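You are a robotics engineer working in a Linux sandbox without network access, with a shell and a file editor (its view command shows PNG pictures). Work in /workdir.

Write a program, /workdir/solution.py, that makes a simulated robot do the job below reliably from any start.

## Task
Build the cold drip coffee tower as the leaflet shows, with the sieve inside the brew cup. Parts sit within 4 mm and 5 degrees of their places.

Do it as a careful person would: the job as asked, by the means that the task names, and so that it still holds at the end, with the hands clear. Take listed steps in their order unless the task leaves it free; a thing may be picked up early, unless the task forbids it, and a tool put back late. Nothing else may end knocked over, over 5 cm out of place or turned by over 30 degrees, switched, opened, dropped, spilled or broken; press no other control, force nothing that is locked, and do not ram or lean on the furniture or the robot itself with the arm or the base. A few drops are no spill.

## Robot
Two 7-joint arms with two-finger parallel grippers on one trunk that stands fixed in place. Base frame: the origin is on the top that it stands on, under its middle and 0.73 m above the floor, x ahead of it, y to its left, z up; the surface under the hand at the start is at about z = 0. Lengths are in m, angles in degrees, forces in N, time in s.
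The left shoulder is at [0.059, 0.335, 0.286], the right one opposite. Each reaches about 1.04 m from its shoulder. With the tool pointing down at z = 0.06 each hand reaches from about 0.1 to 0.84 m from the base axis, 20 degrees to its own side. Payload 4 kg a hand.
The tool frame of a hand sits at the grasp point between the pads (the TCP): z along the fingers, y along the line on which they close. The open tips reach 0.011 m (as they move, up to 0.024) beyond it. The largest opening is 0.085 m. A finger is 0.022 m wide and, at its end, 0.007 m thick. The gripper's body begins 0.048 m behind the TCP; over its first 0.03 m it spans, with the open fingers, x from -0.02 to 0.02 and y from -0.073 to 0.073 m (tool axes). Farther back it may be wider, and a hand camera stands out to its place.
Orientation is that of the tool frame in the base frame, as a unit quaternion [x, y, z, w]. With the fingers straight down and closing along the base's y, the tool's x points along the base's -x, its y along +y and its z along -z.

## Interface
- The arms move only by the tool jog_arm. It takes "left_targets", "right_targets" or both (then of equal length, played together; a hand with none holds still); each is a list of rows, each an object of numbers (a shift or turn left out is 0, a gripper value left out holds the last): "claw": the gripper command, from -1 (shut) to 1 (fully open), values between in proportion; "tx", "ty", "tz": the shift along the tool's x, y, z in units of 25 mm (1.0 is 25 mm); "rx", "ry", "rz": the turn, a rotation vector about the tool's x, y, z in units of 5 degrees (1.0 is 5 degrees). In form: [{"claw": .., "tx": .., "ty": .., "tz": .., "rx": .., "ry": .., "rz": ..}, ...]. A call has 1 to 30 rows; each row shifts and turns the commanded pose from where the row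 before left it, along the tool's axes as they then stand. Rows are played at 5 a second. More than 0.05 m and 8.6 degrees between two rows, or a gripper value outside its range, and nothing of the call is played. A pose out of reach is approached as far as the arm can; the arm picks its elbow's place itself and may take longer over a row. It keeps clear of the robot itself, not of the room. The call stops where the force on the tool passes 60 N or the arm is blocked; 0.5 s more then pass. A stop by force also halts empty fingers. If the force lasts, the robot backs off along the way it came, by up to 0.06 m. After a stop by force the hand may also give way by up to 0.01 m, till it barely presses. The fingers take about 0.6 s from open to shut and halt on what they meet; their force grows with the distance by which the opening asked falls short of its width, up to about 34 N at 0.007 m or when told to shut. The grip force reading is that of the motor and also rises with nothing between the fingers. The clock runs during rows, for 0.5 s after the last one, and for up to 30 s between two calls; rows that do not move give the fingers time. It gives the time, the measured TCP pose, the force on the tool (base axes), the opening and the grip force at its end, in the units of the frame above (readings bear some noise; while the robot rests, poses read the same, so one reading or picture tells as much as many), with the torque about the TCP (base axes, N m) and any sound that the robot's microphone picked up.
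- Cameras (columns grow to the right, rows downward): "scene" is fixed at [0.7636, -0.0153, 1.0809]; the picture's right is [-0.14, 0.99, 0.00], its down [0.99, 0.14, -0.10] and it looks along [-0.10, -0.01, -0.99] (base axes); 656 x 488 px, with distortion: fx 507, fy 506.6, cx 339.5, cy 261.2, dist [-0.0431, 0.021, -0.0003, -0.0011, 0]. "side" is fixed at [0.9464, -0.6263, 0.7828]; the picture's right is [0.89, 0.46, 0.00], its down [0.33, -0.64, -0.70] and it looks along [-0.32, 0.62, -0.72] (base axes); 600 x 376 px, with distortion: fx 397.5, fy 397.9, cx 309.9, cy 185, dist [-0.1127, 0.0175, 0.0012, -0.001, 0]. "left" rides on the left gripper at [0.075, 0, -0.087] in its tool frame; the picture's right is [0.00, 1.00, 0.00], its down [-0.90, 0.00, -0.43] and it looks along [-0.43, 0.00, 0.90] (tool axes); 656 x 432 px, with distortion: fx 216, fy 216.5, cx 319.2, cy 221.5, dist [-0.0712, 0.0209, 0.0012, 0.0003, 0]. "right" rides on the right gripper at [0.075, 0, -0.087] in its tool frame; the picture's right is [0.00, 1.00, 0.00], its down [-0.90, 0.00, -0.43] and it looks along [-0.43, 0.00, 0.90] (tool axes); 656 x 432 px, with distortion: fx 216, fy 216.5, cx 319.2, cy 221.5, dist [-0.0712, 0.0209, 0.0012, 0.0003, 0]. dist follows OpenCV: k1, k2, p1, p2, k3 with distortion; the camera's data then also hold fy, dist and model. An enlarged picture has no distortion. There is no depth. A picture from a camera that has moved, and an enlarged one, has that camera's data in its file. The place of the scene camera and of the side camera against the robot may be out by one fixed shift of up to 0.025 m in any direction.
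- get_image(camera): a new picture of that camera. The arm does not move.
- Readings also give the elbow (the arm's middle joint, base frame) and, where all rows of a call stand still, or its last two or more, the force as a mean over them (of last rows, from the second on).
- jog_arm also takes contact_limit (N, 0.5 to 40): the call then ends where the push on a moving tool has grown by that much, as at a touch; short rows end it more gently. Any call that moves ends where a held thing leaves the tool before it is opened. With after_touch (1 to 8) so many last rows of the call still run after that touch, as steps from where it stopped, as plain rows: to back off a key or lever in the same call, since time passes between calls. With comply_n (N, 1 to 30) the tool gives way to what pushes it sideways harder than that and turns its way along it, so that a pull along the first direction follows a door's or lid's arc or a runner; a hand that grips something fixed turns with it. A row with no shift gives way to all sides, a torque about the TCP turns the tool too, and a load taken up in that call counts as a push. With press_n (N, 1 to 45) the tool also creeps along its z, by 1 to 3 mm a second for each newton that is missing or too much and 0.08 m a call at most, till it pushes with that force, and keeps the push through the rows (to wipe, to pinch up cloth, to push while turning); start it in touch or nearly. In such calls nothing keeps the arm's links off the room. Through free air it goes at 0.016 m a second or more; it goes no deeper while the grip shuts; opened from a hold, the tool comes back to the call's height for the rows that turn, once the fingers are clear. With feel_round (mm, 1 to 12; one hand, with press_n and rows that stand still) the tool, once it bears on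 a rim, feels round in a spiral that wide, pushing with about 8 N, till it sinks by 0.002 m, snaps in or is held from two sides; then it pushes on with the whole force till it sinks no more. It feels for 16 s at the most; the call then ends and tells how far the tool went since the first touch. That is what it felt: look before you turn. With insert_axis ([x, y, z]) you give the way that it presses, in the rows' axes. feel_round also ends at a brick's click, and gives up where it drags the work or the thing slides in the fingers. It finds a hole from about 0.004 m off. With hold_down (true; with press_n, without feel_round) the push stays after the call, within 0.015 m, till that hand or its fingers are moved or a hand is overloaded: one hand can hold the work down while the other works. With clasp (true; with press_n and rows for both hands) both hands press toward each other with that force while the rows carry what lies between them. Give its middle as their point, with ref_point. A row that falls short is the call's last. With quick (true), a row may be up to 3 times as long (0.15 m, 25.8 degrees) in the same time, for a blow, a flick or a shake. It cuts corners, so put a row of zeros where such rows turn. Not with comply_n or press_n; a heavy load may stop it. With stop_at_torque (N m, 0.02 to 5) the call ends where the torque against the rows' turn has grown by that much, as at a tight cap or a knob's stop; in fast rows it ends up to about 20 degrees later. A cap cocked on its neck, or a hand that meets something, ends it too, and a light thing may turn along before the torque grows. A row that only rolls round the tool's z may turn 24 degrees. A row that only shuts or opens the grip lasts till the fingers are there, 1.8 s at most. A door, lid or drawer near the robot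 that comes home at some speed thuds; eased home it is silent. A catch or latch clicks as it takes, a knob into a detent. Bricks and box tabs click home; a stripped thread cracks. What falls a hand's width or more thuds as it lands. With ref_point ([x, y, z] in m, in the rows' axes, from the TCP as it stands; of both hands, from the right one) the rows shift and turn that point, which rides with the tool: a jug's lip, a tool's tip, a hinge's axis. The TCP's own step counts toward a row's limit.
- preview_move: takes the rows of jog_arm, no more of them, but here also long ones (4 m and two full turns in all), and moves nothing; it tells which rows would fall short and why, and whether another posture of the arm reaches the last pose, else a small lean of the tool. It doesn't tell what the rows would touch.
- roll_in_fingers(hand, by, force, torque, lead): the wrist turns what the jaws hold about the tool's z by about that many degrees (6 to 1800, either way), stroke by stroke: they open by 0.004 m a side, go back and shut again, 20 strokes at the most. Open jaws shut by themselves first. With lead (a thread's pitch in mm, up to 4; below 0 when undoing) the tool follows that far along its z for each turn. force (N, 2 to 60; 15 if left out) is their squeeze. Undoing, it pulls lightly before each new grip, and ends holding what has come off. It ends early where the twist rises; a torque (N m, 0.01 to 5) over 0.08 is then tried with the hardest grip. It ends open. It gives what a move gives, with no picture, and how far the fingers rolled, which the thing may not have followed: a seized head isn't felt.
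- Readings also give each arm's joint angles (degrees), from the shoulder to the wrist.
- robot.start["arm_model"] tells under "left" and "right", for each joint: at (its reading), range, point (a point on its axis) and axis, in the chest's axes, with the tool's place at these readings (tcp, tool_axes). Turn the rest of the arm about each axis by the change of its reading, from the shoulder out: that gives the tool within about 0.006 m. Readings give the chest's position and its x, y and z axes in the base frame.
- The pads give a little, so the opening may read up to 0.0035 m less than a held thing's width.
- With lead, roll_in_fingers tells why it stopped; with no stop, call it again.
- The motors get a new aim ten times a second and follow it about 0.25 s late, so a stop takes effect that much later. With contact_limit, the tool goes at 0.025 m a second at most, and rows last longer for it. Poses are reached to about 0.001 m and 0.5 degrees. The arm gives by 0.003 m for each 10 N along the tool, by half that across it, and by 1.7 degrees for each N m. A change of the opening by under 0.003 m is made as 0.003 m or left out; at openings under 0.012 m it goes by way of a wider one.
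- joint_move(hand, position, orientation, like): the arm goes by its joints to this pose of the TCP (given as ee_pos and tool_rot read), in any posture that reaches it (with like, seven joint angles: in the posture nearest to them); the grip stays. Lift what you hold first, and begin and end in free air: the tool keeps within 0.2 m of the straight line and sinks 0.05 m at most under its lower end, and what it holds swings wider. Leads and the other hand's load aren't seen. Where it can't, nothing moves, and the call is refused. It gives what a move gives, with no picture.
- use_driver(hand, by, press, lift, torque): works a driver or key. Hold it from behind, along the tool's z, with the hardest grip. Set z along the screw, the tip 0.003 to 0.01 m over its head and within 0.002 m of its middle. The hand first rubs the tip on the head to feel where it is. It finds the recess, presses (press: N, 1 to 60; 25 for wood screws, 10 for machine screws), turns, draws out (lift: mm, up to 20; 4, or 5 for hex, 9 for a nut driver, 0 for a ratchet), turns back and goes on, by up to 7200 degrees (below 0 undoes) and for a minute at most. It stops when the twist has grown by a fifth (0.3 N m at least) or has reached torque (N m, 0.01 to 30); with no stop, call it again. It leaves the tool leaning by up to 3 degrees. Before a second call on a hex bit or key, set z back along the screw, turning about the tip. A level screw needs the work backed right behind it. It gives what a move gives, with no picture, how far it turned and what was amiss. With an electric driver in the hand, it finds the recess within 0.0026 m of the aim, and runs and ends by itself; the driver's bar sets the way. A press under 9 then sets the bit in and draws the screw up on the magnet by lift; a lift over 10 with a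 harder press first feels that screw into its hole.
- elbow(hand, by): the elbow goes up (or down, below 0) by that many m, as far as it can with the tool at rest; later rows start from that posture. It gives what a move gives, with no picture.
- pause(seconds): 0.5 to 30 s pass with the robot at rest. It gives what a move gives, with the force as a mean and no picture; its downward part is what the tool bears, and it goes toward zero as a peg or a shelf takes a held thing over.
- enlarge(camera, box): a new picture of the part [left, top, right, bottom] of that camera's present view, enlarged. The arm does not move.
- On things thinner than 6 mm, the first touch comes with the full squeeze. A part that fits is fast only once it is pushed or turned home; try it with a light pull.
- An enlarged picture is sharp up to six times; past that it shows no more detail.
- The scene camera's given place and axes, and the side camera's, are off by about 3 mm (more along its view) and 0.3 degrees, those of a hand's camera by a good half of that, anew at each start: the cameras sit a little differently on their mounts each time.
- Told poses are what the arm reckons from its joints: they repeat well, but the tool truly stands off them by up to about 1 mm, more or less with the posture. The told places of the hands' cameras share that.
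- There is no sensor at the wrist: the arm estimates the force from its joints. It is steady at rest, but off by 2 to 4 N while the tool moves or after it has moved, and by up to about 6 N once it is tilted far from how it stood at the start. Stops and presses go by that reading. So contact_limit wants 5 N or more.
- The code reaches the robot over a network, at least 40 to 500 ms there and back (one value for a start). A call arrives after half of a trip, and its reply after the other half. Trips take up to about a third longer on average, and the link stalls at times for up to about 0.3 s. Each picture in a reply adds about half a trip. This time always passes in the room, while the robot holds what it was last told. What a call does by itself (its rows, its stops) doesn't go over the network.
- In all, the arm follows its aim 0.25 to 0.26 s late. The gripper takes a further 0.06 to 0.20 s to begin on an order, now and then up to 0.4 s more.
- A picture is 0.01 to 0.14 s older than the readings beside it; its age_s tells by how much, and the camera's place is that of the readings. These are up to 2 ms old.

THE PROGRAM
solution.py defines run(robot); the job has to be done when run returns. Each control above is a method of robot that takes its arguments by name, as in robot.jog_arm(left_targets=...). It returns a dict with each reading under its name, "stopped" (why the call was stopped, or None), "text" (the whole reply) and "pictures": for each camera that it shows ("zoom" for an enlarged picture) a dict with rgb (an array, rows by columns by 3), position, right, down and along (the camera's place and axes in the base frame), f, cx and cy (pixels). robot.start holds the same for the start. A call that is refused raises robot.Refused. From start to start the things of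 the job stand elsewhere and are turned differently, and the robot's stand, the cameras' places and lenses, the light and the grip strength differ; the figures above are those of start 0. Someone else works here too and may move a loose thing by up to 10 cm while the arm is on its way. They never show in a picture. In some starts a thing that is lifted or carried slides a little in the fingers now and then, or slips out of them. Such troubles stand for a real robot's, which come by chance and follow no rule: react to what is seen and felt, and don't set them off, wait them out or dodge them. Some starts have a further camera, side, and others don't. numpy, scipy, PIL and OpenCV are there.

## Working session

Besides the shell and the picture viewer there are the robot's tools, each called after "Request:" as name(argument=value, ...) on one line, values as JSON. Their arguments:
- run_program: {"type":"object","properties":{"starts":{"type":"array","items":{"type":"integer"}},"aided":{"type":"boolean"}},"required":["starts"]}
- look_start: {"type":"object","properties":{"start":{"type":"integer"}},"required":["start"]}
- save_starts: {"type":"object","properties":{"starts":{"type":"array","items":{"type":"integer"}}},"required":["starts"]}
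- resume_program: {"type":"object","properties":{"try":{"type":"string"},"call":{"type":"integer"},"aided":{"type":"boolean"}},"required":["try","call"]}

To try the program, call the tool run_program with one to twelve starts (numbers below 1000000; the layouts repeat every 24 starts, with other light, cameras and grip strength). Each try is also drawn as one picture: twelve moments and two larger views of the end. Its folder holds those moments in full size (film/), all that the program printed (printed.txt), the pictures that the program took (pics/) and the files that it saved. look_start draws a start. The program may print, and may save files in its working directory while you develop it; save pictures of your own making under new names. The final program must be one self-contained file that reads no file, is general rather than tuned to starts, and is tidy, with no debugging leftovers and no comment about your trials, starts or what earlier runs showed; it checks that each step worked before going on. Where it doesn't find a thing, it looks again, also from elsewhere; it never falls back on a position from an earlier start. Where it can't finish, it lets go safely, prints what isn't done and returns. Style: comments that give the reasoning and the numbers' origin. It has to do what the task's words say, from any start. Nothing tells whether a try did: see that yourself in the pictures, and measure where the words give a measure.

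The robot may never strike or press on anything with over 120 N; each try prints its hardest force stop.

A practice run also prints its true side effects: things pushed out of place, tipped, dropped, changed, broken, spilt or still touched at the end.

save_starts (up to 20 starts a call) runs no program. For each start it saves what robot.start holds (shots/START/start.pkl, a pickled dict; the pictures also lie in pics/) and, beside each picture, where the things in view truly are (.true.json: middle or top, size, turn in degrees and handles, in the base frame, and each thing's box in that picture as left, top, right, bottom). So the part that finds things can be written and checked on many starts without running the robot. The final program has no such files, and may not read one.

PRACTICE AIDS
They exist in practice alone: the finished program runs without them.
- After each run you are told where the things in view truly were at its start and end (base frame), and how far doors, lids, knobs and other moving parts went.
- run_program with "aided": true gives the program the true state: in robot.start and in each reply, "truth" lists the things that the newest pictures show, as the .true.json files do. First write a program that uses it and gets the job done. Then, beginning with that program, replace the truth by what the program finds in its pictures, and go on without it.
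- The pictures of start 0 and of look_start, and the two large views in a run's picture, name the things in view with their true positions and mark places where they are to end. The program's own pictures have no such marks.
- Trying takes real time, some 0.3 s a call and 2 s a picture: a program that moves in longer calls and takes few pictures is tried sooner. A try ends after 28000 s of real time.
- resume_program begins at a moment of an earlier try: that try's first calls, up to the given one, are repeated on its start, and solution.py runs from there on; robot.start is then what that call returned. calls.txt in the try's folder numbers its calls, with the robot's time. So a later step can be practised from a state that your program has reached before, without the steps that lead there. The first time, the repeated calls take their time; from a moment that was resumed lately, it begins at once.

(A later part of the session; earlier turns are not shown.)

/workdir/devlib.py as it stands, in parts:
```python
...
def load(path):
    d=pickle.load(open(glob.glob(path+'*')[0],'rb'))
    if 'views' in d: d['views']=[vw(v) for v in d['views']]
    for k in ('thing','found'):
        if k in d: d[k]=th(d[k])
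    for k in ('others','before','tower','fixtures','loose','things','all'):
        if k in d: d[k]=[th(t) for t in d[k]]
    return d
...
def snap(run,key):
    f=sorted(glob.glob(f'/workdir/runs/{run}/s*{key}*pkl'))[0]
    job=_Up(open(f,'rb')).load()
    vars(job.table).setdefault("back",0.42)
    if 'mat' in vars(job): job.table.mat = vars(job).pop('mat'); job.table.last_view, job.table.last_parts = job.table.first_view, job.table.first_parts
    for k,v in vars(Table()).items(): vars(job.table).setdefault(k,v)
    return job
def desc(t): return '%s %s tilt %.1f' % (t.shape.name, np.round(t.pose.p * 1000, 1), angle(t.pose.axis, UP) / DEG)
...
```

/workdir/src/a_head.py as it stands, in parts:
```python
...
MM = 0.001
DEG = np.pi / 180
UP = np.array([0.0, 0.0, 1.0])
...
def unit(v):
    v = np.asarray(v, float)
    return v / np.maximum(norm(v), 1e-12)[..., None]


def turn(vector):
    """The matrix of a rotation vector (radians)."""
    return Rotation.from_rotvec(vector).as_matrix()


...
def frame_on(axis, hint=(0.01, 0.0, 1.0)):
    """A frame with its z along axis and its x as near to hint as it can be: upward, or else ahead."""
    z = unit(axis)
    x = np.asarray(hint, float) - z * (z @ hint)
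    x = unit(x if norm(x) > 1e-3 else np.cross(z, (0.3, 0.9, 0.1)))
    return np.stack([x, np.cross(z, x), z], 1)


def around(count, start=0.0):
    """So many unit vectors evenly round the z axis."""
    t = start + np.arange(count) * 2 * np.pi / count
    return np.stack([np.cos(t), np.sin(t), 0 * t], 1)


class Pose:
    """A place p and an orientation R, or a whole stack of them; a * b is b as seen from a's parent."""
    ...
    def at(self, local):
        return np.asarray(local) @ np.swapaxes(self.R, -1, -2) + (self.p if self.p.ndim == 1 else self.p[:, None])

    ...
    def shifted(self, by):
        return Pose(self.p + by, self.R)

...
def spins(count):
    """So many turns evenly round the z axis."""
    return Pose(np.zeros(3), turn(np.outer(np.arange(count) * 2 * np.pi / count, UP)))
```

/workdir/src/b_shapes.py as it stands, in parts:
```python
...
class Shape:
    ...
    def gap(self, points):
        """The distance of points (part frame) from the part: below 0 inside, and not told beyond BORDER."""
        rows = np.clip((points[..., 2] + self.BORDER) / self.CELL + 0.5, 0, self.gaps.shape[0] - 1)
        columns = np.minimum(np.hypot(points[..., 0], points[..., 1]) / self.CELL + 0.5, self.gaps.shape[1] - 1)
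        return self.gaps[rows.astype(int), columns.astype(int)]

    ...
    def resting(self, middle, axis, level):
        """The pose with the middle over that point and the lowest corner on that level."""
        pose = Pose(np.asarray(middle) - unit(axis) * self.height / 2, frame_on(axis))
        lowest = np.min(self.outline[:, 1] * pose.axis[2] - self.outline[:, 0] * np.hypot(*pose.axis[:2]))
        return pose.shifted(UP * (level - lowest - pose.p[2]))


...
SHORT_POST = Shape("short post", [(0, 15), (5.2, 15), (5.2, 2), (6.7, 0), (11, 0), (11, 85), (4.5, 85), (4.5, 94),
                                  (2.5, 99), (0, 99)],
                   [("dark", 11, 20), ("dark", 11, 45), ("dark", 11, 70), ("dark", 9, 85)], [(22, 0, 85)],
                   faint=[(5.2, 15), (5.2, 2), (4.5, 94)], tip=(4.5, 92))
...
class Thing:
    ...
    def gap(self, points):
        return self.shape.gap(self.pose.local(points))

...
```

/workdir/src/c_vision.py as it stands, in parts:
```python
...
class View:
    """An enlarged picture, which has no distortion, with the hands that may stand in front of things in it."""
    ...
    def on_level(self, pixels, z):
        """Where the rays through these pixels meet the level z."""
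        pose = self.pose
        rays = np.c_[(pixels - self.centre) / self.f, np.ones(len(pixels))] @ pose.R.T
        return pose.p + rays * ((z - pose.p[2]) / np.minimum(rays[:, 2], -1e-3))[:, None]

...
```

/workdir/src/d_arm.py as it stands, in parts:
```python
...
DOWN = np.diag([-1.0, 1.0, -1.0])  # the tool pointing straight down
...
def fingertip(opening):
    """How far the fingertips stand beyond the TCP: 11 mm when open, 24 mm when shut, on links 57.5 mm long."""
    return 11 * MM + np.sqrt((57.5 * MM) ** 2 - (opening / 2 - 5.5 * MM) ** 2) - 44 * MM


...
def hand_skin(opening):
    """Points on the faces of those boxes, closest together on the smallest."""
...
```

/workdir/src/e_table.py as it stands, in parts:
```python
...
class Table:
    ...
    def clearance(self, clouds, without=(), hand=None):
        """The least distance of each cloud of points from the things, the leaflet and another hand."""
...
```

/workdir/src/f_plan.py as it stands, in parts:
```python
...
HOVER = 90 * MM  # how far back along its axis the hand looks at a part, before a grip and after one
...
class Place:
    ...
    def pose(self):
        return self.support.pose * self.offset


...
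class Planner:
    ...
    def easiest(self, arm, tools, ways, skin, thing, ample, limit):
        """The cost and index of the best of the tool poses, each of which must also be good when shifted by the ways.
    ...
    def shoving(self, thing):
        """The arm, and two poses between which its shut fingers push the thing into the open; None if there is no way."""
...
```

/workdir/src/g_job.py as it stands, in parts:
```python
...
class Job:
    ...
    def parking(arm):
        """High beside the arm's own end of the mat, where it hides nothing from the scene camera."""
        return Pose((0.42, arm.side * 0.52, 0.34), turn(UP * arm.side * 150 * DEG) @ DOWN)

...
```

View /workdir/pics/m297.png

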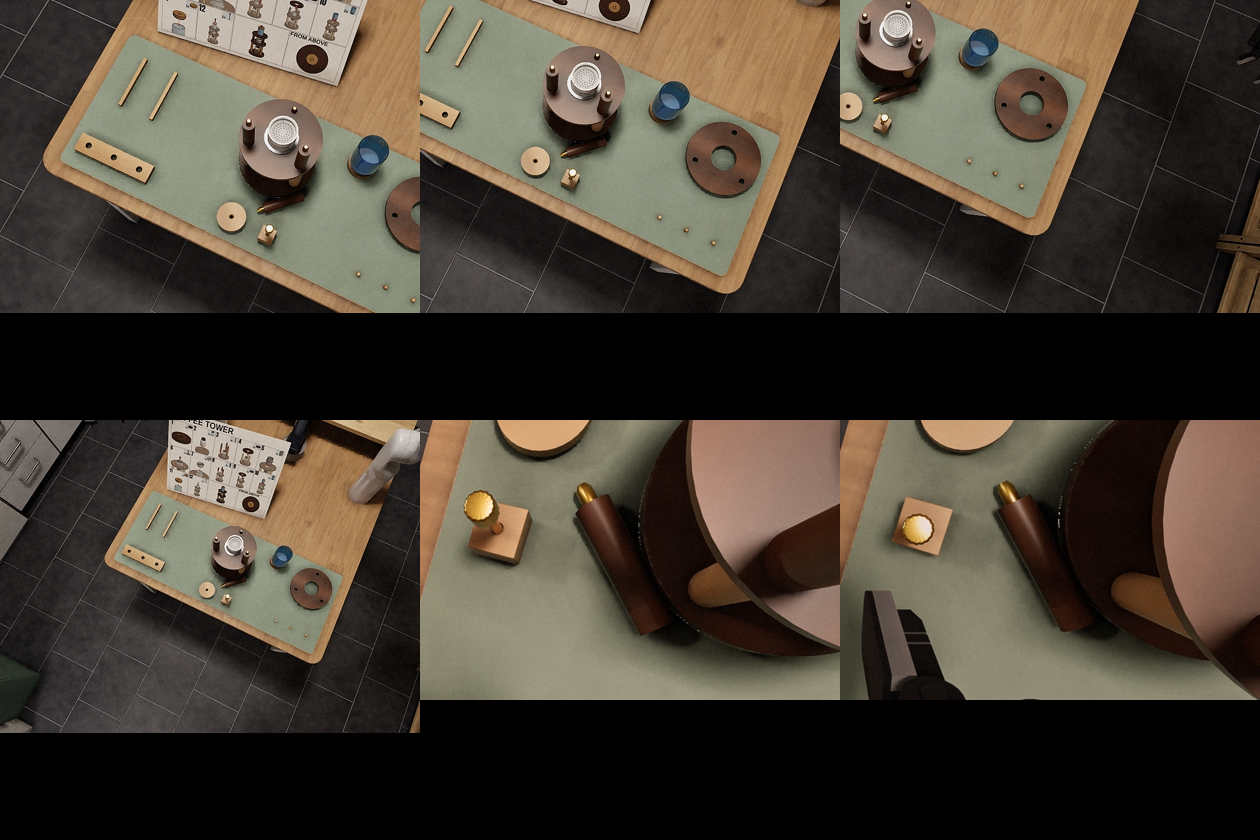

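```bash
cd /workdir; grep -n -A12 "^def snap" devlib.py; head -12 devlib.py | cut -c1-200; ls runs/037_start249 | grep -E "^s.*step(9|10|11)"; cat runs/042_start297/pics/694_zoom.json | head -c 600
```

```text
90:def snap(run,key):
91-    f=sorted(glob.glob(f'/workdir/runs/{run}/s*{key}*pkl'))[0]
92-    job=_Up(open(f,'rb')).load()
93-    vars(job.table).setdefault("back",0.42)
94-    if 'mat' in vars(job): job.table.mat = vars(job).pop('mat'); job.table.last_view, job.table.last_parts = job.table.first_view, job.table.first_parts
95-    for k,v in vars(Table()).items(): vars(job.table).setdefault(k,v)
96-    return job
97-def desc(t): return '%s %s tilt %.1f' % (t.shape.name, np.round(t.pose.p * 1000, 1), angle(t.pose.axis, UP) / DEG)
98-class ShotRobot:
99-    """enlarge() from the saved whole picture (blurrier than the real one)"""
100-    def __init__(s,n):
101-        s.start=pickle.load(open(f'/workdir/shots/{n}/start.pkl','rb')); s.truth=json.load(open(f'/workdir/shots/{n}/pics/000_scene.true.json'))['things']; s.Refused=Trouble
102-    def enlarge(s,camera,box):
import pickle,glob,json,sys,time,os
for f in sorted(glob.glob('/workdir/src/*.py')): exec(compile(open(f).read(),f,'exec'))
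from PIL import Image,ImageDraw
np.set_printoptions(precision=4,suppress=True,linewidth=200)
def overlay(view,things,others=(),up=1,gamma=0.7,label='',sp=5):
    im=cv2.resize((view.rgb**gamma*255).astype(np.uint8),None,fx=up,fy=up,interpolation=cv2.INTER_CUBIC)
    if things:
        pts,tg=view.marks(things,others,sp); px=view.project(pts)
        m,_,w=view.misses(pts,tg,things[0].middle,2.5)
        for p,cc in zip(px,w):
            cv2.circle(im,tuple(np.round(((p+0.5)*up-0.5)*16).astype(int)),int(12*up**0.5),(0,0,255) if cc>0.4 else (255,0,0),-1,cv2.LINE_AA,4)
    cv2.putText(im,label,(3,14),0,0.5,(255,255,0),1)
s0496_step9.pkl
s0540_step10.pkl
s0582_step11.pkl
{"position": [0.6928, 0.0197, 0.3388], "right": [-0.9226, -0.2712, -0.2745], "down": [-0.2969, 0.9533, 0.0557], "along": [0.2465, 0.1329, -0.96], "f": 726.0, "cx": -45.4, "cy": 208.9, "age_s": 0.032}
```

```bash
cd /workdir; cat > t48.py <<'E'
from devlib import *
def scene(mid=(0.632,0.02),head=None):
    job=snap('037_start249','step10'); T=job.table
    post=next(t for t in T.loose if t.shape is SHORT_POST)
    for a in job.arms:
        g=job.parking(a); a.readings[a.name+'_ee_pos']=g.p-a.camera.offset; a.readings[a.name+'_tool_rot']=Rotation.from_matrix(g.R).as_quat()
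    return job,T,post
if __name__=='__main__':
    job,T,post=scene()
    pic=json.load(open('runs/042_start297/pics/694_zoom.json')); pic['rgb']=np.array(Image.open('runs/042_start297/pics/694_zoom.png').convert('RGB'))
    v=View(pic,job.arms[0].camera); v.camera.error=np.zeros(6); v.camera.offset=np.zeros(3)
    s=v.size[0]/420
    ends=v.on_level(np.array([[1008-840,484-420],[1078-840,627-420]])*s,0.019); way=unit(ends[0]-ends[1]); print(ends,way)
    post.pose=SHORT_POST.resting(np.array([0.632,0.02,0]),way,T.level); print(desc(post),'gap',T.clearance(post.skin,[post]))
    t=time.time(); print(job.plan.shoving(post),time.time()-t)
    skin=hand_skin(0); tips=skin[skin[:,2]>fingertip(0)-MM]
    leans = turn(np.concatenate([lean * DEG * around(12) for lean in (10, 25, 40, 55)]))
    thing=post; table=T
    for heading in frame_on(UP, thing.pose.axis) @ spins(4).R:
        way, R = heading[:, 0], (leans[:, None] @ heading @ spins(4).R @ DOWN).reshape(-1, 3, 3)
        rear = thing.skin[thing.skin @ way < np.min(thing.skin @ way) + 4 * MM]
        tools = Pose(rear.mean(0) - way * 16 * MM - R[..., 2] * fingertip(0), R)
        tools = tools.shifted(np.outer(table.level + 1.6 * MM - tools.at(tips)[..., 2].min(1), UP))
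        tools = tools[thing.gap(tools.at(skin)).min(1) > 2 * MM]
        print('way',way,'rear top',rear[:,2].max()-T.level,'tools',len(tools.p))
        for d in (20,40,70,100,130):
            push=way*d*MM; path = np.linspace(push / 8, push, 8)[:, None] + thing.skin
            ways = [share * push - back * tools.axis for share in (0, 0.5, 1) for back in (0, HOVER)]
            print('   ',d,'room %.1f %.1f'%(T.clearance(path,[thing]).min()*1e3,T.clearance(path,[thing,*T.fixtures]).min()*1e3),[job.plan.easiest(a,tools,ways,skin,thing,10*MM,np.inf) for a in job.arms] if len(tools.p) else '')
E
python t48.py
```

```text
[[ 0.6633 -0.0172  0.019 ]
 [ 0.5975  0.0564  0.019 ]] [ 0.6663 -0.7457 -0.    ]
short post [599.   56.9  19.2] tilt 90.0 gap 0.0005000000237487257
None 0.19720768928527832
way [ 0.6663 -0.7457  0.    ] rear top 0.021999694160935418 tools 104
    20 room 0.5 0.5 [(np.float64(0.46086151412597365), np.int64(60)), (inf, None)]
    40 room -10.0 -10.0 [(np.float64(2.0283826822757067), np.int64(86)), (inf, None)]
    70 room -10.0 -10.0 [(np.float64(2.1973046751300975), np.int64(63)), (inf, None)]
    100 room -10.0 -10.0 [(np.float64(2.635882671043956), np.int64(86)), (inf, None)]
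    130 room -9.5 -9.5 [(inf, None), (inf, None)]
way [0.7457 0.6663 0.    ] rear top 0.01883595990924153 tools 76
    20 room 3.0 3.0 [(inf, None), (inf, None)]
    40 room -2.5 5.5 [(inf, None), (inf, None)]
    70 room -14.0 -2.0 [(inf, None), (inf, None)]
    100 room -13.5 -2.5 [(inf, None), (inf, None)]
    130 room -13.0 -2.0 [(inf, None), (inf, None)]
way [-0.6663  0.7457  0.    ] rear top 0.013499930491121668 tools 128
    20 room 0.5 0.5 [(inf, None), (inf, None)]
    40 room 0.5 0.5 [(inf, None), (inf, None)]
    70 room 0.5 0.5 [(inf, None), (inf, None)]
    100 room 0.5 0.5 [(inf, None), (inf, None)]
    130 room -6.0 0.5 [(inf, None), (inf, None)]
way [-0.7457 -0.6663  0.    ] rear top 0.01871995675510951 tools 76
    20 room -9.5 -9.5 [(np.float64(0.4981536714932281), np.int64(50)), (inf, None)]
    40 room -9.5 -9.5 [(inf, None), (inf, None)]
    70 room -10.1 -10.1 [(inf, None), (inf, None)]
    100 room -10.5 -10.5 [(inf, None), (inf, None)]
    130 room -10.1 -10.1 [(inf, None), (inf, None)]
```

```bash
cd /workdir/runs/042_start288; n=$(grep -n pause calls.txt | head -1 | cut -d: -f1); sed -n "$((n-2)),$((n+24))p" calls.txt | awk '{printf "%s:%s:%s ", $1,$2,$4} END{print ""}'; cd /workdir; cat > solution.py <<'E'
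def run(robot):
    for k in ("time_s", "right_ee_pos", "right_ft_force", "right_gripper_width", "right_joint angles"):
        print(k, robot.start[k])
    robot.pause(seconds=0.5)
E
```

```text
188:301.0:jog_arm 189:303.4:jog_arm 190:305.1:pause 191:309.4:jog_arm 192:309.5:enlarge 193:309.7:enlarge 194:309.9:enlarge 195:310.1:enlarge 196:310.3:enlarge 197:317.6:jog_arm 198:319.9:jog_arm 199:323.9:jog_arm 200:324.7:jog_arm 201:324.9:enlarge 202:325.1:enlarge 203:327.2:jog_arm 204:328.2:jog_arm 205:329.3:jog_arm 206:333.1:jog_arm 207:335.7:jog_arm 208:341.3:jog_arm 209:341.4:enlarge 210:341.6:enlarge 211:341.9:enlarge 212:342.1:enlarge 213:342.2:enlarge 214:349.6:jog_arm 
```

Request:
resume_program(try="042_start288", call=204)

```text
start 288: the program ran to its end; ended at 329 s after 1 calls; force stops 0; side effects: long post is still touched; picture: runs/043_start288/film.png
truly, at the start (base frame, m): long post middle [0.695, -0.275, 0.085], turned 90.0 degrees; short post middle [0.695, 0.225, 0.058], turned 90.0 degrees; long post middle [0.695, -0.335, 0.085], turned 90.0 degrees; short post middle [0.695, 0.285, 0.058], turned 90.0 degrees; long post middle [0.695, -0.395, 0.085], turned 90.0 degrees; short post middle [0.695, 0.345, 0.058], turned 90.0 degrees; wooden ring middle [0.525, -0.345, 0.023], turned 90.0 degrees; wooden ring middle [0.525, 0.295, 0.023], turned 90.0 degrees; small carafe middle [0.498, -0.217, 0.049], turned 110.0 degrees; steel brew cup middle [0.59, -0.19, 0.038], turned 90.0 degrees; coffee sieve middle [0.675, -0.218, 0.03], turned -175.0 degrees; white drip dish middle [0.616, 0.116, 0.019], turned -119.0 degrees; blue water reservoir middle [0.567, 0.088, 0.041], turned 167.0 degrees; reservoir lid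 middle [0.719, 0.133, 0.018], turned -106.0 degrees; brass valve rod middle [0.704, 0.026, 0.057], turned 90.0 degrees; tower base middle [0.55, -0.025, 0.021], turned 90.0 degrees
truly, at the end (base frame, m): long post middle [0.58, -0.077, 0.09], turned 85.0 degrees; short post middle [0.695, 0.225, 0.058], turned 90.0 degrees; long post middle [0.583, 0.028, 0.104], turned 156.0 degrees; short post middle [0.695, 0.285, 0.058], turned 90.0 degrees; long post middle [0.695, -0.395, 0.085], turned 90.0 degrees; short post middle [0.695, 0.345, 0.058], turned 90.0 degrees; wooden ring middle [0.525, -0.345, 0.023], turned 90.0 degrees; wooden ring middle [0.525, 0.295, 0.023], turned 90.0 degrees; small carafe middle [0.55, -0.024, 0.069], turned 132.0 degrees; steel brew cup middle [0.59, -0.19, 0.038], turned 90.0 degrees; coffee sieve middle [0.675, -0.218, 0.03], turned -175.0 degrees; white drip dish middle [0.616, 0.116, 0.019], turned -119.0 degrees; blue water reservoir middle [0.48, 0.142, 0.061], turned -85.0 degrees; reservoir lid middle [0.719, 0.133, 0.018], turned -106.0 degrees; brass valve rod middle [0.704, 0.026, 0.057], turned 90.0 degrees; tower base middle [0.55, -0.025, 0.021], turned 90.0 degrees
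time_s 328.2
right_ee_pos [0.5762, 0.0245, 0.1837]
right_ft_force [-0.8, -0.1, 13.1]
right_gripper_width 0.0099
right_joint angles [31.3, 44.2, -7.1, 64.1, 6.3, 65.3, -8.2]
```

```bash
cd /workdir; cp old/final_b.py solution.py; ls runs | tail -2; ls runs/042_start288/pics | grep png | sed -n '70,84p' | tr '\n' ' '
```

```text
042_start299
043_start288
185_zoom.png 190_zoom.png 191_zoom.png 196_zoom.png 197_zoom.png 200_zoom.png 201_zoom.png 203_zoom.png 204_zoom.png 205_zoom.png 208_zoom.png 210_zoom.png 211_zoom.png 214_zoom.png 224_zoom.png 
```

```bash
cd /workdir; cmp solution.py old/final_b.py && echo same; wc -l src/*.py solution.py; ls; ls old | tail -20
```

```text
same
   136 src/a_head.py
   197 src/b_shapes.py
   406 src/c_vision.py
   226 src/d_arm.py
   230 src/e_table.py
   246 src/f_plan.py
   594 src/g_job.py
  2035 solution.py
  4070 total
__pycache__
bench.py
cal9.pkl
dev
devlib.py
drift.py
e1.py
ed.py
fitm.py
meas1.py
mk.sh
mont.py
old
pics
res.py
runs
shots
showpk.py
sl.py
sm.py
solution.py
src
start0
sum.py
sum2.py
sz.py
t1.py
t10.py
t11.py
t12.py
t13.py
t14.py
t15.py
t16.py
t17.py
t18.py
t19.py
t2.py
t20.py
t21.py
t22.py
t23.py
t24.py
t25.py
t26.py
t27.py
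t28.py
t29.py
t3.py
t30.py
t31.py
t32.py
t33.py
t34.py
t35.py
t36.py
t37.py
t38.py
t39.py
t4.py
t40.py
t41.py
t42.py
t43.py
t44.py
t45.py
t46.py
t47.py
t48.py
t5.py
t6.py
t7.py
t8.py
t9.py
devlib1.py
final_a.py
final_b.py
src1
src_026
src_027
src_032
src_033
src_037
```

```bash
cd /workdir; cat src/a_head.py src/b_shapes.py
```

```text
"""Builds the cold drip coffee tower, in the order of the leaflet's steps.

Every part is a turned shape of known size, so it is found and measured by laying its edges on those in the pictures.
The scene camera finds the parts and keeps track of them. The hands' cameras, calibrated on the tower's base, measure a
part before it is gripped, and again against the tower while one hand holds it and the other watches from the side.
The joints leave under 1 mm of play, so each part is lined up by sight and lowered slowly, with a stop at a touch.

Stock is taken anew before each step. A part that has been moved, has slipped or has toppled is sought and taken again.
Lengths are in m and angles in radians, except where a docstring or a factor MM or DEG says otherwise.
"""
import contextlib
import functools
import itertools

import cv2
import numpy as np
from scipy.spatial.transform import Rotation

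MM = 0.001
DEG = np.pi / 180
UP = np.array([0.0, 0.0, 1.0])
HANDS = ("left", "right")


class Trouble(Exception):
    """A step did not work."""


class Upset(Trouble):
    """Something has happened that may have harmed the tower."""


class Wrecked(Trouble):
    """The tower has come apart, and more handling would only knock down what is left."""


class Lost(Trouble):
    """A thing is no longer where it was thought to be."""

    def __init__(self, thing, why):
        super().__init__(f"the {thing.shape.name} {why}")
        self.thing = thing


# ---------------------------------------------------------------- geometry

def norm(v):
    return np.linalg.norm(v, axis=-1)


def dot(a, b):
    return np.sum(a * b, -1)


def unit(v):
    v = np.asarray(v, float)
    return v / np.maximum(norm(v), 1e-12)[..., None]


def turn(vector):
    """The matrix of a rotation vector (radians)."""
    return Rotation.from_rotvec(vector).as_matrix()


def turn_between(a, b):
    """The rotation vector, in the axes of a, that takes orientation a to b."""
    return Rotation.from_matrix(np.swapaxes(a, -1, -2) @ b).as_rotvec()


def angle(a, b):
    return np.arccos(np.clip(dot(unit(a), unit(b)), -1, 1))


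def swing(a, b):
    """The shortest rotation vector that takes direction a to b."""
    return unit(np.cross(a, b)) * angle(a, b)


def frame_on(axis, hint=(0.01, 0.0, 1.0)):
    """A frame with its z along axis and its x as near to hint as it can be: upward, or else ahead."""
    z = unit(axis)
    x = np.asarray(hint, float) - z * (z @ hint)
    x = unit(x if norm(x) > 1e-3 else np.cross(z, (0.3, 0.9, 0.1)))
    return np.stack([x, np.cross(z, x), z], 1)


def around(count, start=0.0):
    """So many unit vectors evenly round the z axis."""
    t = start + np.arange(count) * 2 * np.pi / count
    return np.stack([np.cos(t), np.sin(t), 0 * t], 1)


class Pose:
    """A place p and an orientation R, or a whole stack of them; a * b is b as seen from a's parent."""

    def __init__(self, p, R=np.eye(3)):
        p, R = np.array(p, float), np.array(R, float)
        stack = np.broadcast_shapes(p.shape[:-1], R.shape[:-2])
        self.p, self.R = np.broadcast_to(p, stack + (3,)), np.broadcast_to(R, stack + (3, 3))

    def __mul__(self, other):
        return Pose(self.p + np.einsum("...ij,...j->...i", self.R, other.p), self.R @ other.R)

    def __getitem__(self, index):
        return Pose(self.p[index], self.R[index])

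    @property
    def axis(self):
        return self.R[..., 2]

    def inverse(self):
        return Pose(-self.R.T @ self.p, self.R.T)

    def at(self, local):
        return np.asarray(local) @ np.swapaxes(self.R, -1, -2) + (self.p if self.p.ndim == 1 else self.p[:, None])

    def local(self, points):
        return (np.asarray(points) - self.p) @ self.R

    def shifted(self, by):
        return Pose(self.p + by, self.R)

    def raised_to(self, z):
        return self.shifted(UP * (z - self.p[2]))

    def twisted(self, twist, about):
        """Turned about that point by the rotation vector twist[3:], then shifted by twist[:3]."""
        R = turn(twist[3:])
        return Pose(about + R @ (self.p - about) + twist[:3], R @ self.R)


def spins(count):
    """So many turns evenly round the z axis."""
    return Pose(np.zeros(3), turn(np.outer(np.arange(count) * 2 * np.pi / count, UP)))


# ---------------------------------------------------------------- the parts

class Shape:
    """A turned part. All figures are given in mm, with z = 0 at the part's lower end.

    outline: its (r, z) section, counter-clockwise.
    paint:   (colour, r, z) of spots that tell it from other round things.
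    grips:   (width, z0, z1) of the stretches that the pads may hold.
    faint:   corners of the outline that show no edge to be trusted.
    opaque:  the sections that block the view, where part of it is glass.
    holes:   radius of the three post holes on the pitch circle.
    tip:     (r, z) of the brass that only one end of a long part has.
    lies:    the tilt of its axis in degrees when it lies on its side, which follows from the outline.
    """
    CELL, BORDER = 0.5 * MM, 50 * MM

    def __init__(self, name, outline, paint=(), grips=(), faint=(), opaque=None, holes=None, tip=None, lies=90):
        self.name, self.lies = name, lies
        self.outline = np.array(outline, float) * MM
        self.paint = [(colour, r * MM, z * MM) for colour, r, z in paint]
        self.grips = np.array(grips, float).reshape(-1, 3) * MM
        self.corners = [corner for corner, raw in zip(self.outline, outline) if raw[0] > 0 and raw not in faint]
        self.holes = holes and holes * MM
        self.tip = tip and (tip[0] * MM, tip[1] * MM)
        self.turns = 3 if holes else 48  # how many ways round its axis it may be taken or set
        self.radius, self.height = self.outline.max(0)
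        self.bound = np.hypot(self.radius, self.height / 2)
        self.stands = max(r for r, z in self.outline if z == 0) > 0.08 * self.height  # safely, on the bare mat
        self.sides = list(zip(self.outline, np.roll(self.outline, -1, 0)))
        self.walls = MM * np.array([(a, b) for section in opaque or [outline]
                                    for a, b in zip(section, section[1:] + section[:1]) if a[0] or b[0]], float)
        section = np.zeros((int((self.height + 2 * self.BORDER) / self.CELL),
                            int((self.radius + self.BORDER) / self.CELL)), np.uint8)
        cv2.fillPoly(section, [np.round((self.outline + (0, self.BORDER)) / self.CELL).astype(np.int32)], 1)
        self.gaps = self.CELL * (cv2.distanceTransform(1 - section, cv2.DIST_L2, 5)
                                 - cv2.distanceTransform(section, cv2.DIST_L2, 5))
        self.skin = np.concatenate([r * around(max(6, int(2 * np.pi * r / (8 * MM)))) + UP * z for a, b in self.sides
                                    for r, z in np.linspace(a, b, 1 + int(norm(b - a) / (8 * MM)), endpoint=False)])

    def gap(self, points):
        """The distance of points (part frame) from the part: below 0 inside, and not told beyond BORDER."""
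        rows = np.clip((points[..., 2] + self.BORDER) / self.CELL + 0.5, 0, self.gaps.shape[0] - 1)
        columns = np.minimum(np.hypot(points[..., 0], points[..., 1]) / self.CELL + 0.5, self.gaps.shape[1] - 1)
        return self.gaps[rows.astype(int), columns.astype(int)]

    def blocks(self, points, eye):
        """Which points (part frame) the part hides from the eye."""
        hidden = np.zeros(len(points), bool)
        way = unit(eye - points)
        near = norm(np.cross(UP * self.height / 2 - points, way)) < self.bound
        p, d = points[near].T[..., None], way[near].T[..., None]
        # Each wall lies on the cone dz * r = level + dr * z, which a ray meets at the roots of a quadratic.
        (r0, z0), (dr, dz) = self.walls[:, 0].T, (self.walls[:, 1] - self.walls[:, 0]).T
        level = dz * r0 + dr * (p[2] - z0)
        a = dz ** 2 * (d[0] ** 2 + d[1] ** 2) - (dr * d[2]) ** 2 + 1e-30
        b = dz ** 2 * (p[0] * d[0] + p[1] * d[1]) - dr * d[2] * level
        c = dz ** 2 * (p[0] ** 2 + p[1] ** 2) - level ** 2
        for sign in (-1, 1):
            t = (sign * np.sqrt(np.maximum(b * b - a * c, 0)) - b) / a
            q = p + t * d
            r, z = np.hypot(q[0], q[1]) - r0, q[2] - z0
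            along, across = (r * dr + z * dz) / (dr ** 2 + dz ** 2), (r * dz - z * dr) / np.hypot(dr, dz)
            hidden[near] |= ((t > 0.3 * MM) & (along > 0) & (along < 1) & (np.abs(across) < 0.005 * MM)).any(1)
        return hidden

    def edges(self, eye, spacing):
        """Points and tangents (part frame) along the creases and side outlines, as they lie for that eye."""
        points, tangents = [], []
        circles = [(r, UP * z) for r, z in self.corners]
        if self.holes:
            faces = [z for r, z in self.outline if r == self.radius]
            face = max(faces) if eye[2] > 0 else min(faces)
            circles += [(self.holes, PITCH * way + UP * face) for way in around(3)]
        for r, centre in circles:
            ways = around(int(np.clip(2 * np.pi * r / spacing, 8, 100)))
            points.append(centre + r * ways)
            tangents.append(np.cross(UP, ways))
        distance, bearing = np.hypot(eye[0], eye[1]), np.arctan2(eye[1], eye[0])
        for (r0, z0), (r1, z1) in self.sides:
            if z1 - z0 < 2 * MM:
                continue
            # The outline lies where the wall's normal is square to the line of sight.
            cosine = (r0 + (r1 - r0) / (z1 - z0) * (eye[2] - z0)) / max(distance, 1e-6)
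            if abs(cosine) >= 1:
                continue
            for side in (-1, 1):
                way = around(1, bearing + side * np.arccos(cosine))[0]
                a, b = r0 * way + UP * z0, r1 * way + UP * z1
                count = int(np.clip(norm(np.cross(b - a, unit(eye - a))) / spacing, 1, 40))
                points.append(a + (b - a) * ((np.arange(count) + 0.5) / count)[:, None])
                tangents.append(np.tile(unit(b - a), (count, 1)))
        return np.concatenate(points), np.concatenate(tangents)

    def lying(self, way):
        """Its axis when it lies on its side with its top that way."""
        return unit(way * (1, 1, 0)) * np.sin(self.lies * DEG) + UP * np.cos(self.lies * DEG)

    def resting(self, middle, axis, level):
        """The pose with the middle over that point and the lowest corner on that level."""
        pose = Pose(np.asarray(middle) - unit(axis) * self.height / 2, frame_on(axis))
        lowest = np.min(self.outline[:, 1] * pose.axis[2] - self.outline[:, 0] * np.hypot(*pose.axis[:2]))
        return pose.shifted(UP * (level - lowest - pose.p[2]))


# The sizes were measured on enlarged pictures of the parts.
PITCH = 60 * MM  # radius of the circle on which the three posts stand
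BASE = Shape("base", [(0, 0), (80, 0), (80, 20), (37.2, 20), (37.2, 25), (34.4, 25), (31.4, 22), (31.4, 20), (0, 20)],
             [("dark", 50, 20), ("dark", 72, 20), ("dark", 15, 20)], faint=[(80, 0), (31.4, 22)], holes=6.4)
CARAFE = Shape("carafe", [(0, 0), (27.5, 0), (30, 3), (30, 50.5), (23, 66.5), (23, 82), (19, 82), (19, 66.5), (0, 66.5)],
               [("black", 21, 82)], [(46, 66.5, 82), (60, 3, 50.5)], faint=[(27.5, 0), (30, 3)],
               opaque=[[(19, 66.5), (23, 66.5), (23, 82), (19, 82)]])
LONG_POST = Shape("long post", [(0, 0), (4, 0), (6, 3), (6, 14), (11, 14), (11, 130), (4.9, 130), (4.9, 146),
                                (2.7, 152), (0, 152)],
                  [("light", 11, 40), ("light", 11, 75), ("light", 11, 110), ("light", 9, 130)], [(22, 14, 130)],
                  faint=[(6, 3), (4.9, 146)], tip=(4.9, 148))
# The flat pad in a ring's hole bears on its two edges, which makes the rim 2.3 mm wider to hold.
RING = Shape("ring", [(26.8, 0), (78, 0), (78, 9), (26.8, 9)], [("dark", 36, 9), ("dark", 72, 9)], [(53.5, 0, 9)],
             holes=5.6)
CUP = Shape("cup", [(0, 0), (24.3, 0), (26, 2), (26, 32), (32, 32), (32, 36), (26, 36), (26, 60), (24, 60), (23, 59),
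                    (23, 4.5), (0, 4.5)],
            [("grey", 29, 36), ("grey", 25, 60), ("grey", 12, 4.5)], [(52, 36, 60)], faint=[(24.3, 0), (23, 59)], lies=79)
SIEVE = Shape("sieve", [(0, 0), (21.3, 0), (22, 0.8), (22, 3.6), (20, 4), (3, 4), (3, 31.5), (7, 31.5), (7, 42), (6, 44),
                        (0, 44)],
              [("grey", 19, 4), ("grey", 12, 4), ("brass", 3, 44)], [(14, 31.5, 43)], faint=[(21.3, 0), (7, 42)],
              tip=(7, 39), lies=111)
DISH = Shape("dish", [(0, 0), (22.5, 0), (22.5, 7), (27, 7), (27, 22), (25, 22), (23, 20), (23, 11.6), (0, 11.6)],
             [("grey", 26, 22), ("grey", 4, 11.6), ("grey", 21, 11.6)], [(54, 7, 22)], faint=[(22.5, 0), (23, 20)])
SHORT_POST = Shape("short post", [(0, 15), (5.2, 15), (5.2, 2), (6.7, 0), (11, 0), (11, 85), (4.5, 85), (4.5, 94),
                                  (2.5, 99), (0, 99)],
                   [("dark", 11, 20), ("dark", 11, 45), ("dark", 11, 70), ("dark", 9, 85)], [(22, 0, 85)],
                   faint=[(5.2, 15), (5.2, 2), (4.5, 94)], tip=(4.5, 92))
SPOUT = [(0, 0), (3, 0), (5, 5), (5, 15.4), (22, 15.4), (26, 19.5), (26, 29), (30, 29), (30, 33)]
RESERVOIR = Shape("reservoir", SPOUT + [(30, 104), (27, 104), (27, 33), (0, 33)],
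                  [("blue", 26, 40), ("blue", 26, 70), ("blue", 26, 100), ("blue", 14, 33)], [(60, 33, 104)],
                  faint=[(5, 5), (26, 19.5), (27, 33)], opaque=[SPOUT + [(0, 33)]], tip=(5, 8))
LID = Shape("lid", [(3.5, 0), (24.7, 0), (26.5, 2.5), (26.5, 7), (30, 7), (30, 19), (5.6, 19), (3.5, 16.5)],
            [("light", 11, 19), ("light", 24, 19), ("light", 11, 0), ("light", 21, 0)], [(60, 7, 19)], faint=[(26.5, 2.5)])
ROD = Shape("rod", [(0, 0), (1, 0), (3, 6), (3, 81), (7.8, 81), (7.8, 96), (6.8, 97), (0, 97)],
            [("brass", 4, 97), ("light", 7.8, 89)], [(16, 81, 97), (6, 6, 81)], faint=[(1, 0), (3, 6)],
            tip=(7.8, 90), lies=86.3)
STAND = Shape("stand", [(17, 0), (30, 0), (30, 17), (17, 17)], [("light", 24, 17)])
# What the parts are laid out on counts only as something to keep off, so these sizes are rounded up.
RACK = Shape("rack", [(0, 0), (32, 0), (32, 14.5), (0, 14.5)])
PEG = Shape("peg", [(0, 0), (6, 0), (6, 14), (0, 14)])
BLOCK = Shape("block", [(0, 0), (22, 0), (22, 30), (0, 30)])
BARS = Shape("bars", [(31, 0), (73, 0), (73, 9), (31, 9)])


class Thing:
    """A shape at a pose."""

    def __init__(self, shape, pose):
        self.shape, self.pose = shape, pose

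    @property
    def middle(self):
        return self.pose.at(UP * self.shape.height / 2)

    @property
    def skin(self):
        return self.pose.at(self.shape.skin)

    def box(self, margin):
        """The low and high corners of a box round the thing."""
        axis = self.pose.axis
        half = np.abs(axis) * self.shape.height / 2 + np.sqrt(np.maximum(1 - axis ** 2, 0)) * self.shape.radius + margin
        return self.middle - half, self.middle + half

    def surroundings(self, margin):
        """The thing's outside, pushed out by the margin."""
        skin = self.skin
        return skin + margin * unit(skin - self.middle)

    @property
    def upright(self):
        return angle(self.pose.axis, UP) < 8 * DEG

    def matches(self, other):
        """Whether the other is the same shape at much the same pose."""
        return (other.shape is self.shape and norm(self.middle - other.middle) < 12 * MM
                and angle(self.pose.axis, other.pose.axis) < 25 * DEG)

    def gap(self, points):
        return self.shape.gap(self.pose.local(points))

    def blocks(self, points, eye):
        return self.shape.blocks(self.pose.local(points), self.pose.local(eye))

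    def twisted(self, twist, about):
        return Thing(self.shape, self.pose.twisted(twist, about))

    def reversed(self):
        """The thing end for end, with its longest wall where it is now."""
        a, b = max(self.shape.sides, key=lambda side: side[1][1] - side[0][1])
        return self.twisted(np.r_[0, 0, 0, self.pose.R[:, 0] * np.pi], self.pose.at(UP * (a[1] + b[1]) / 2))
```

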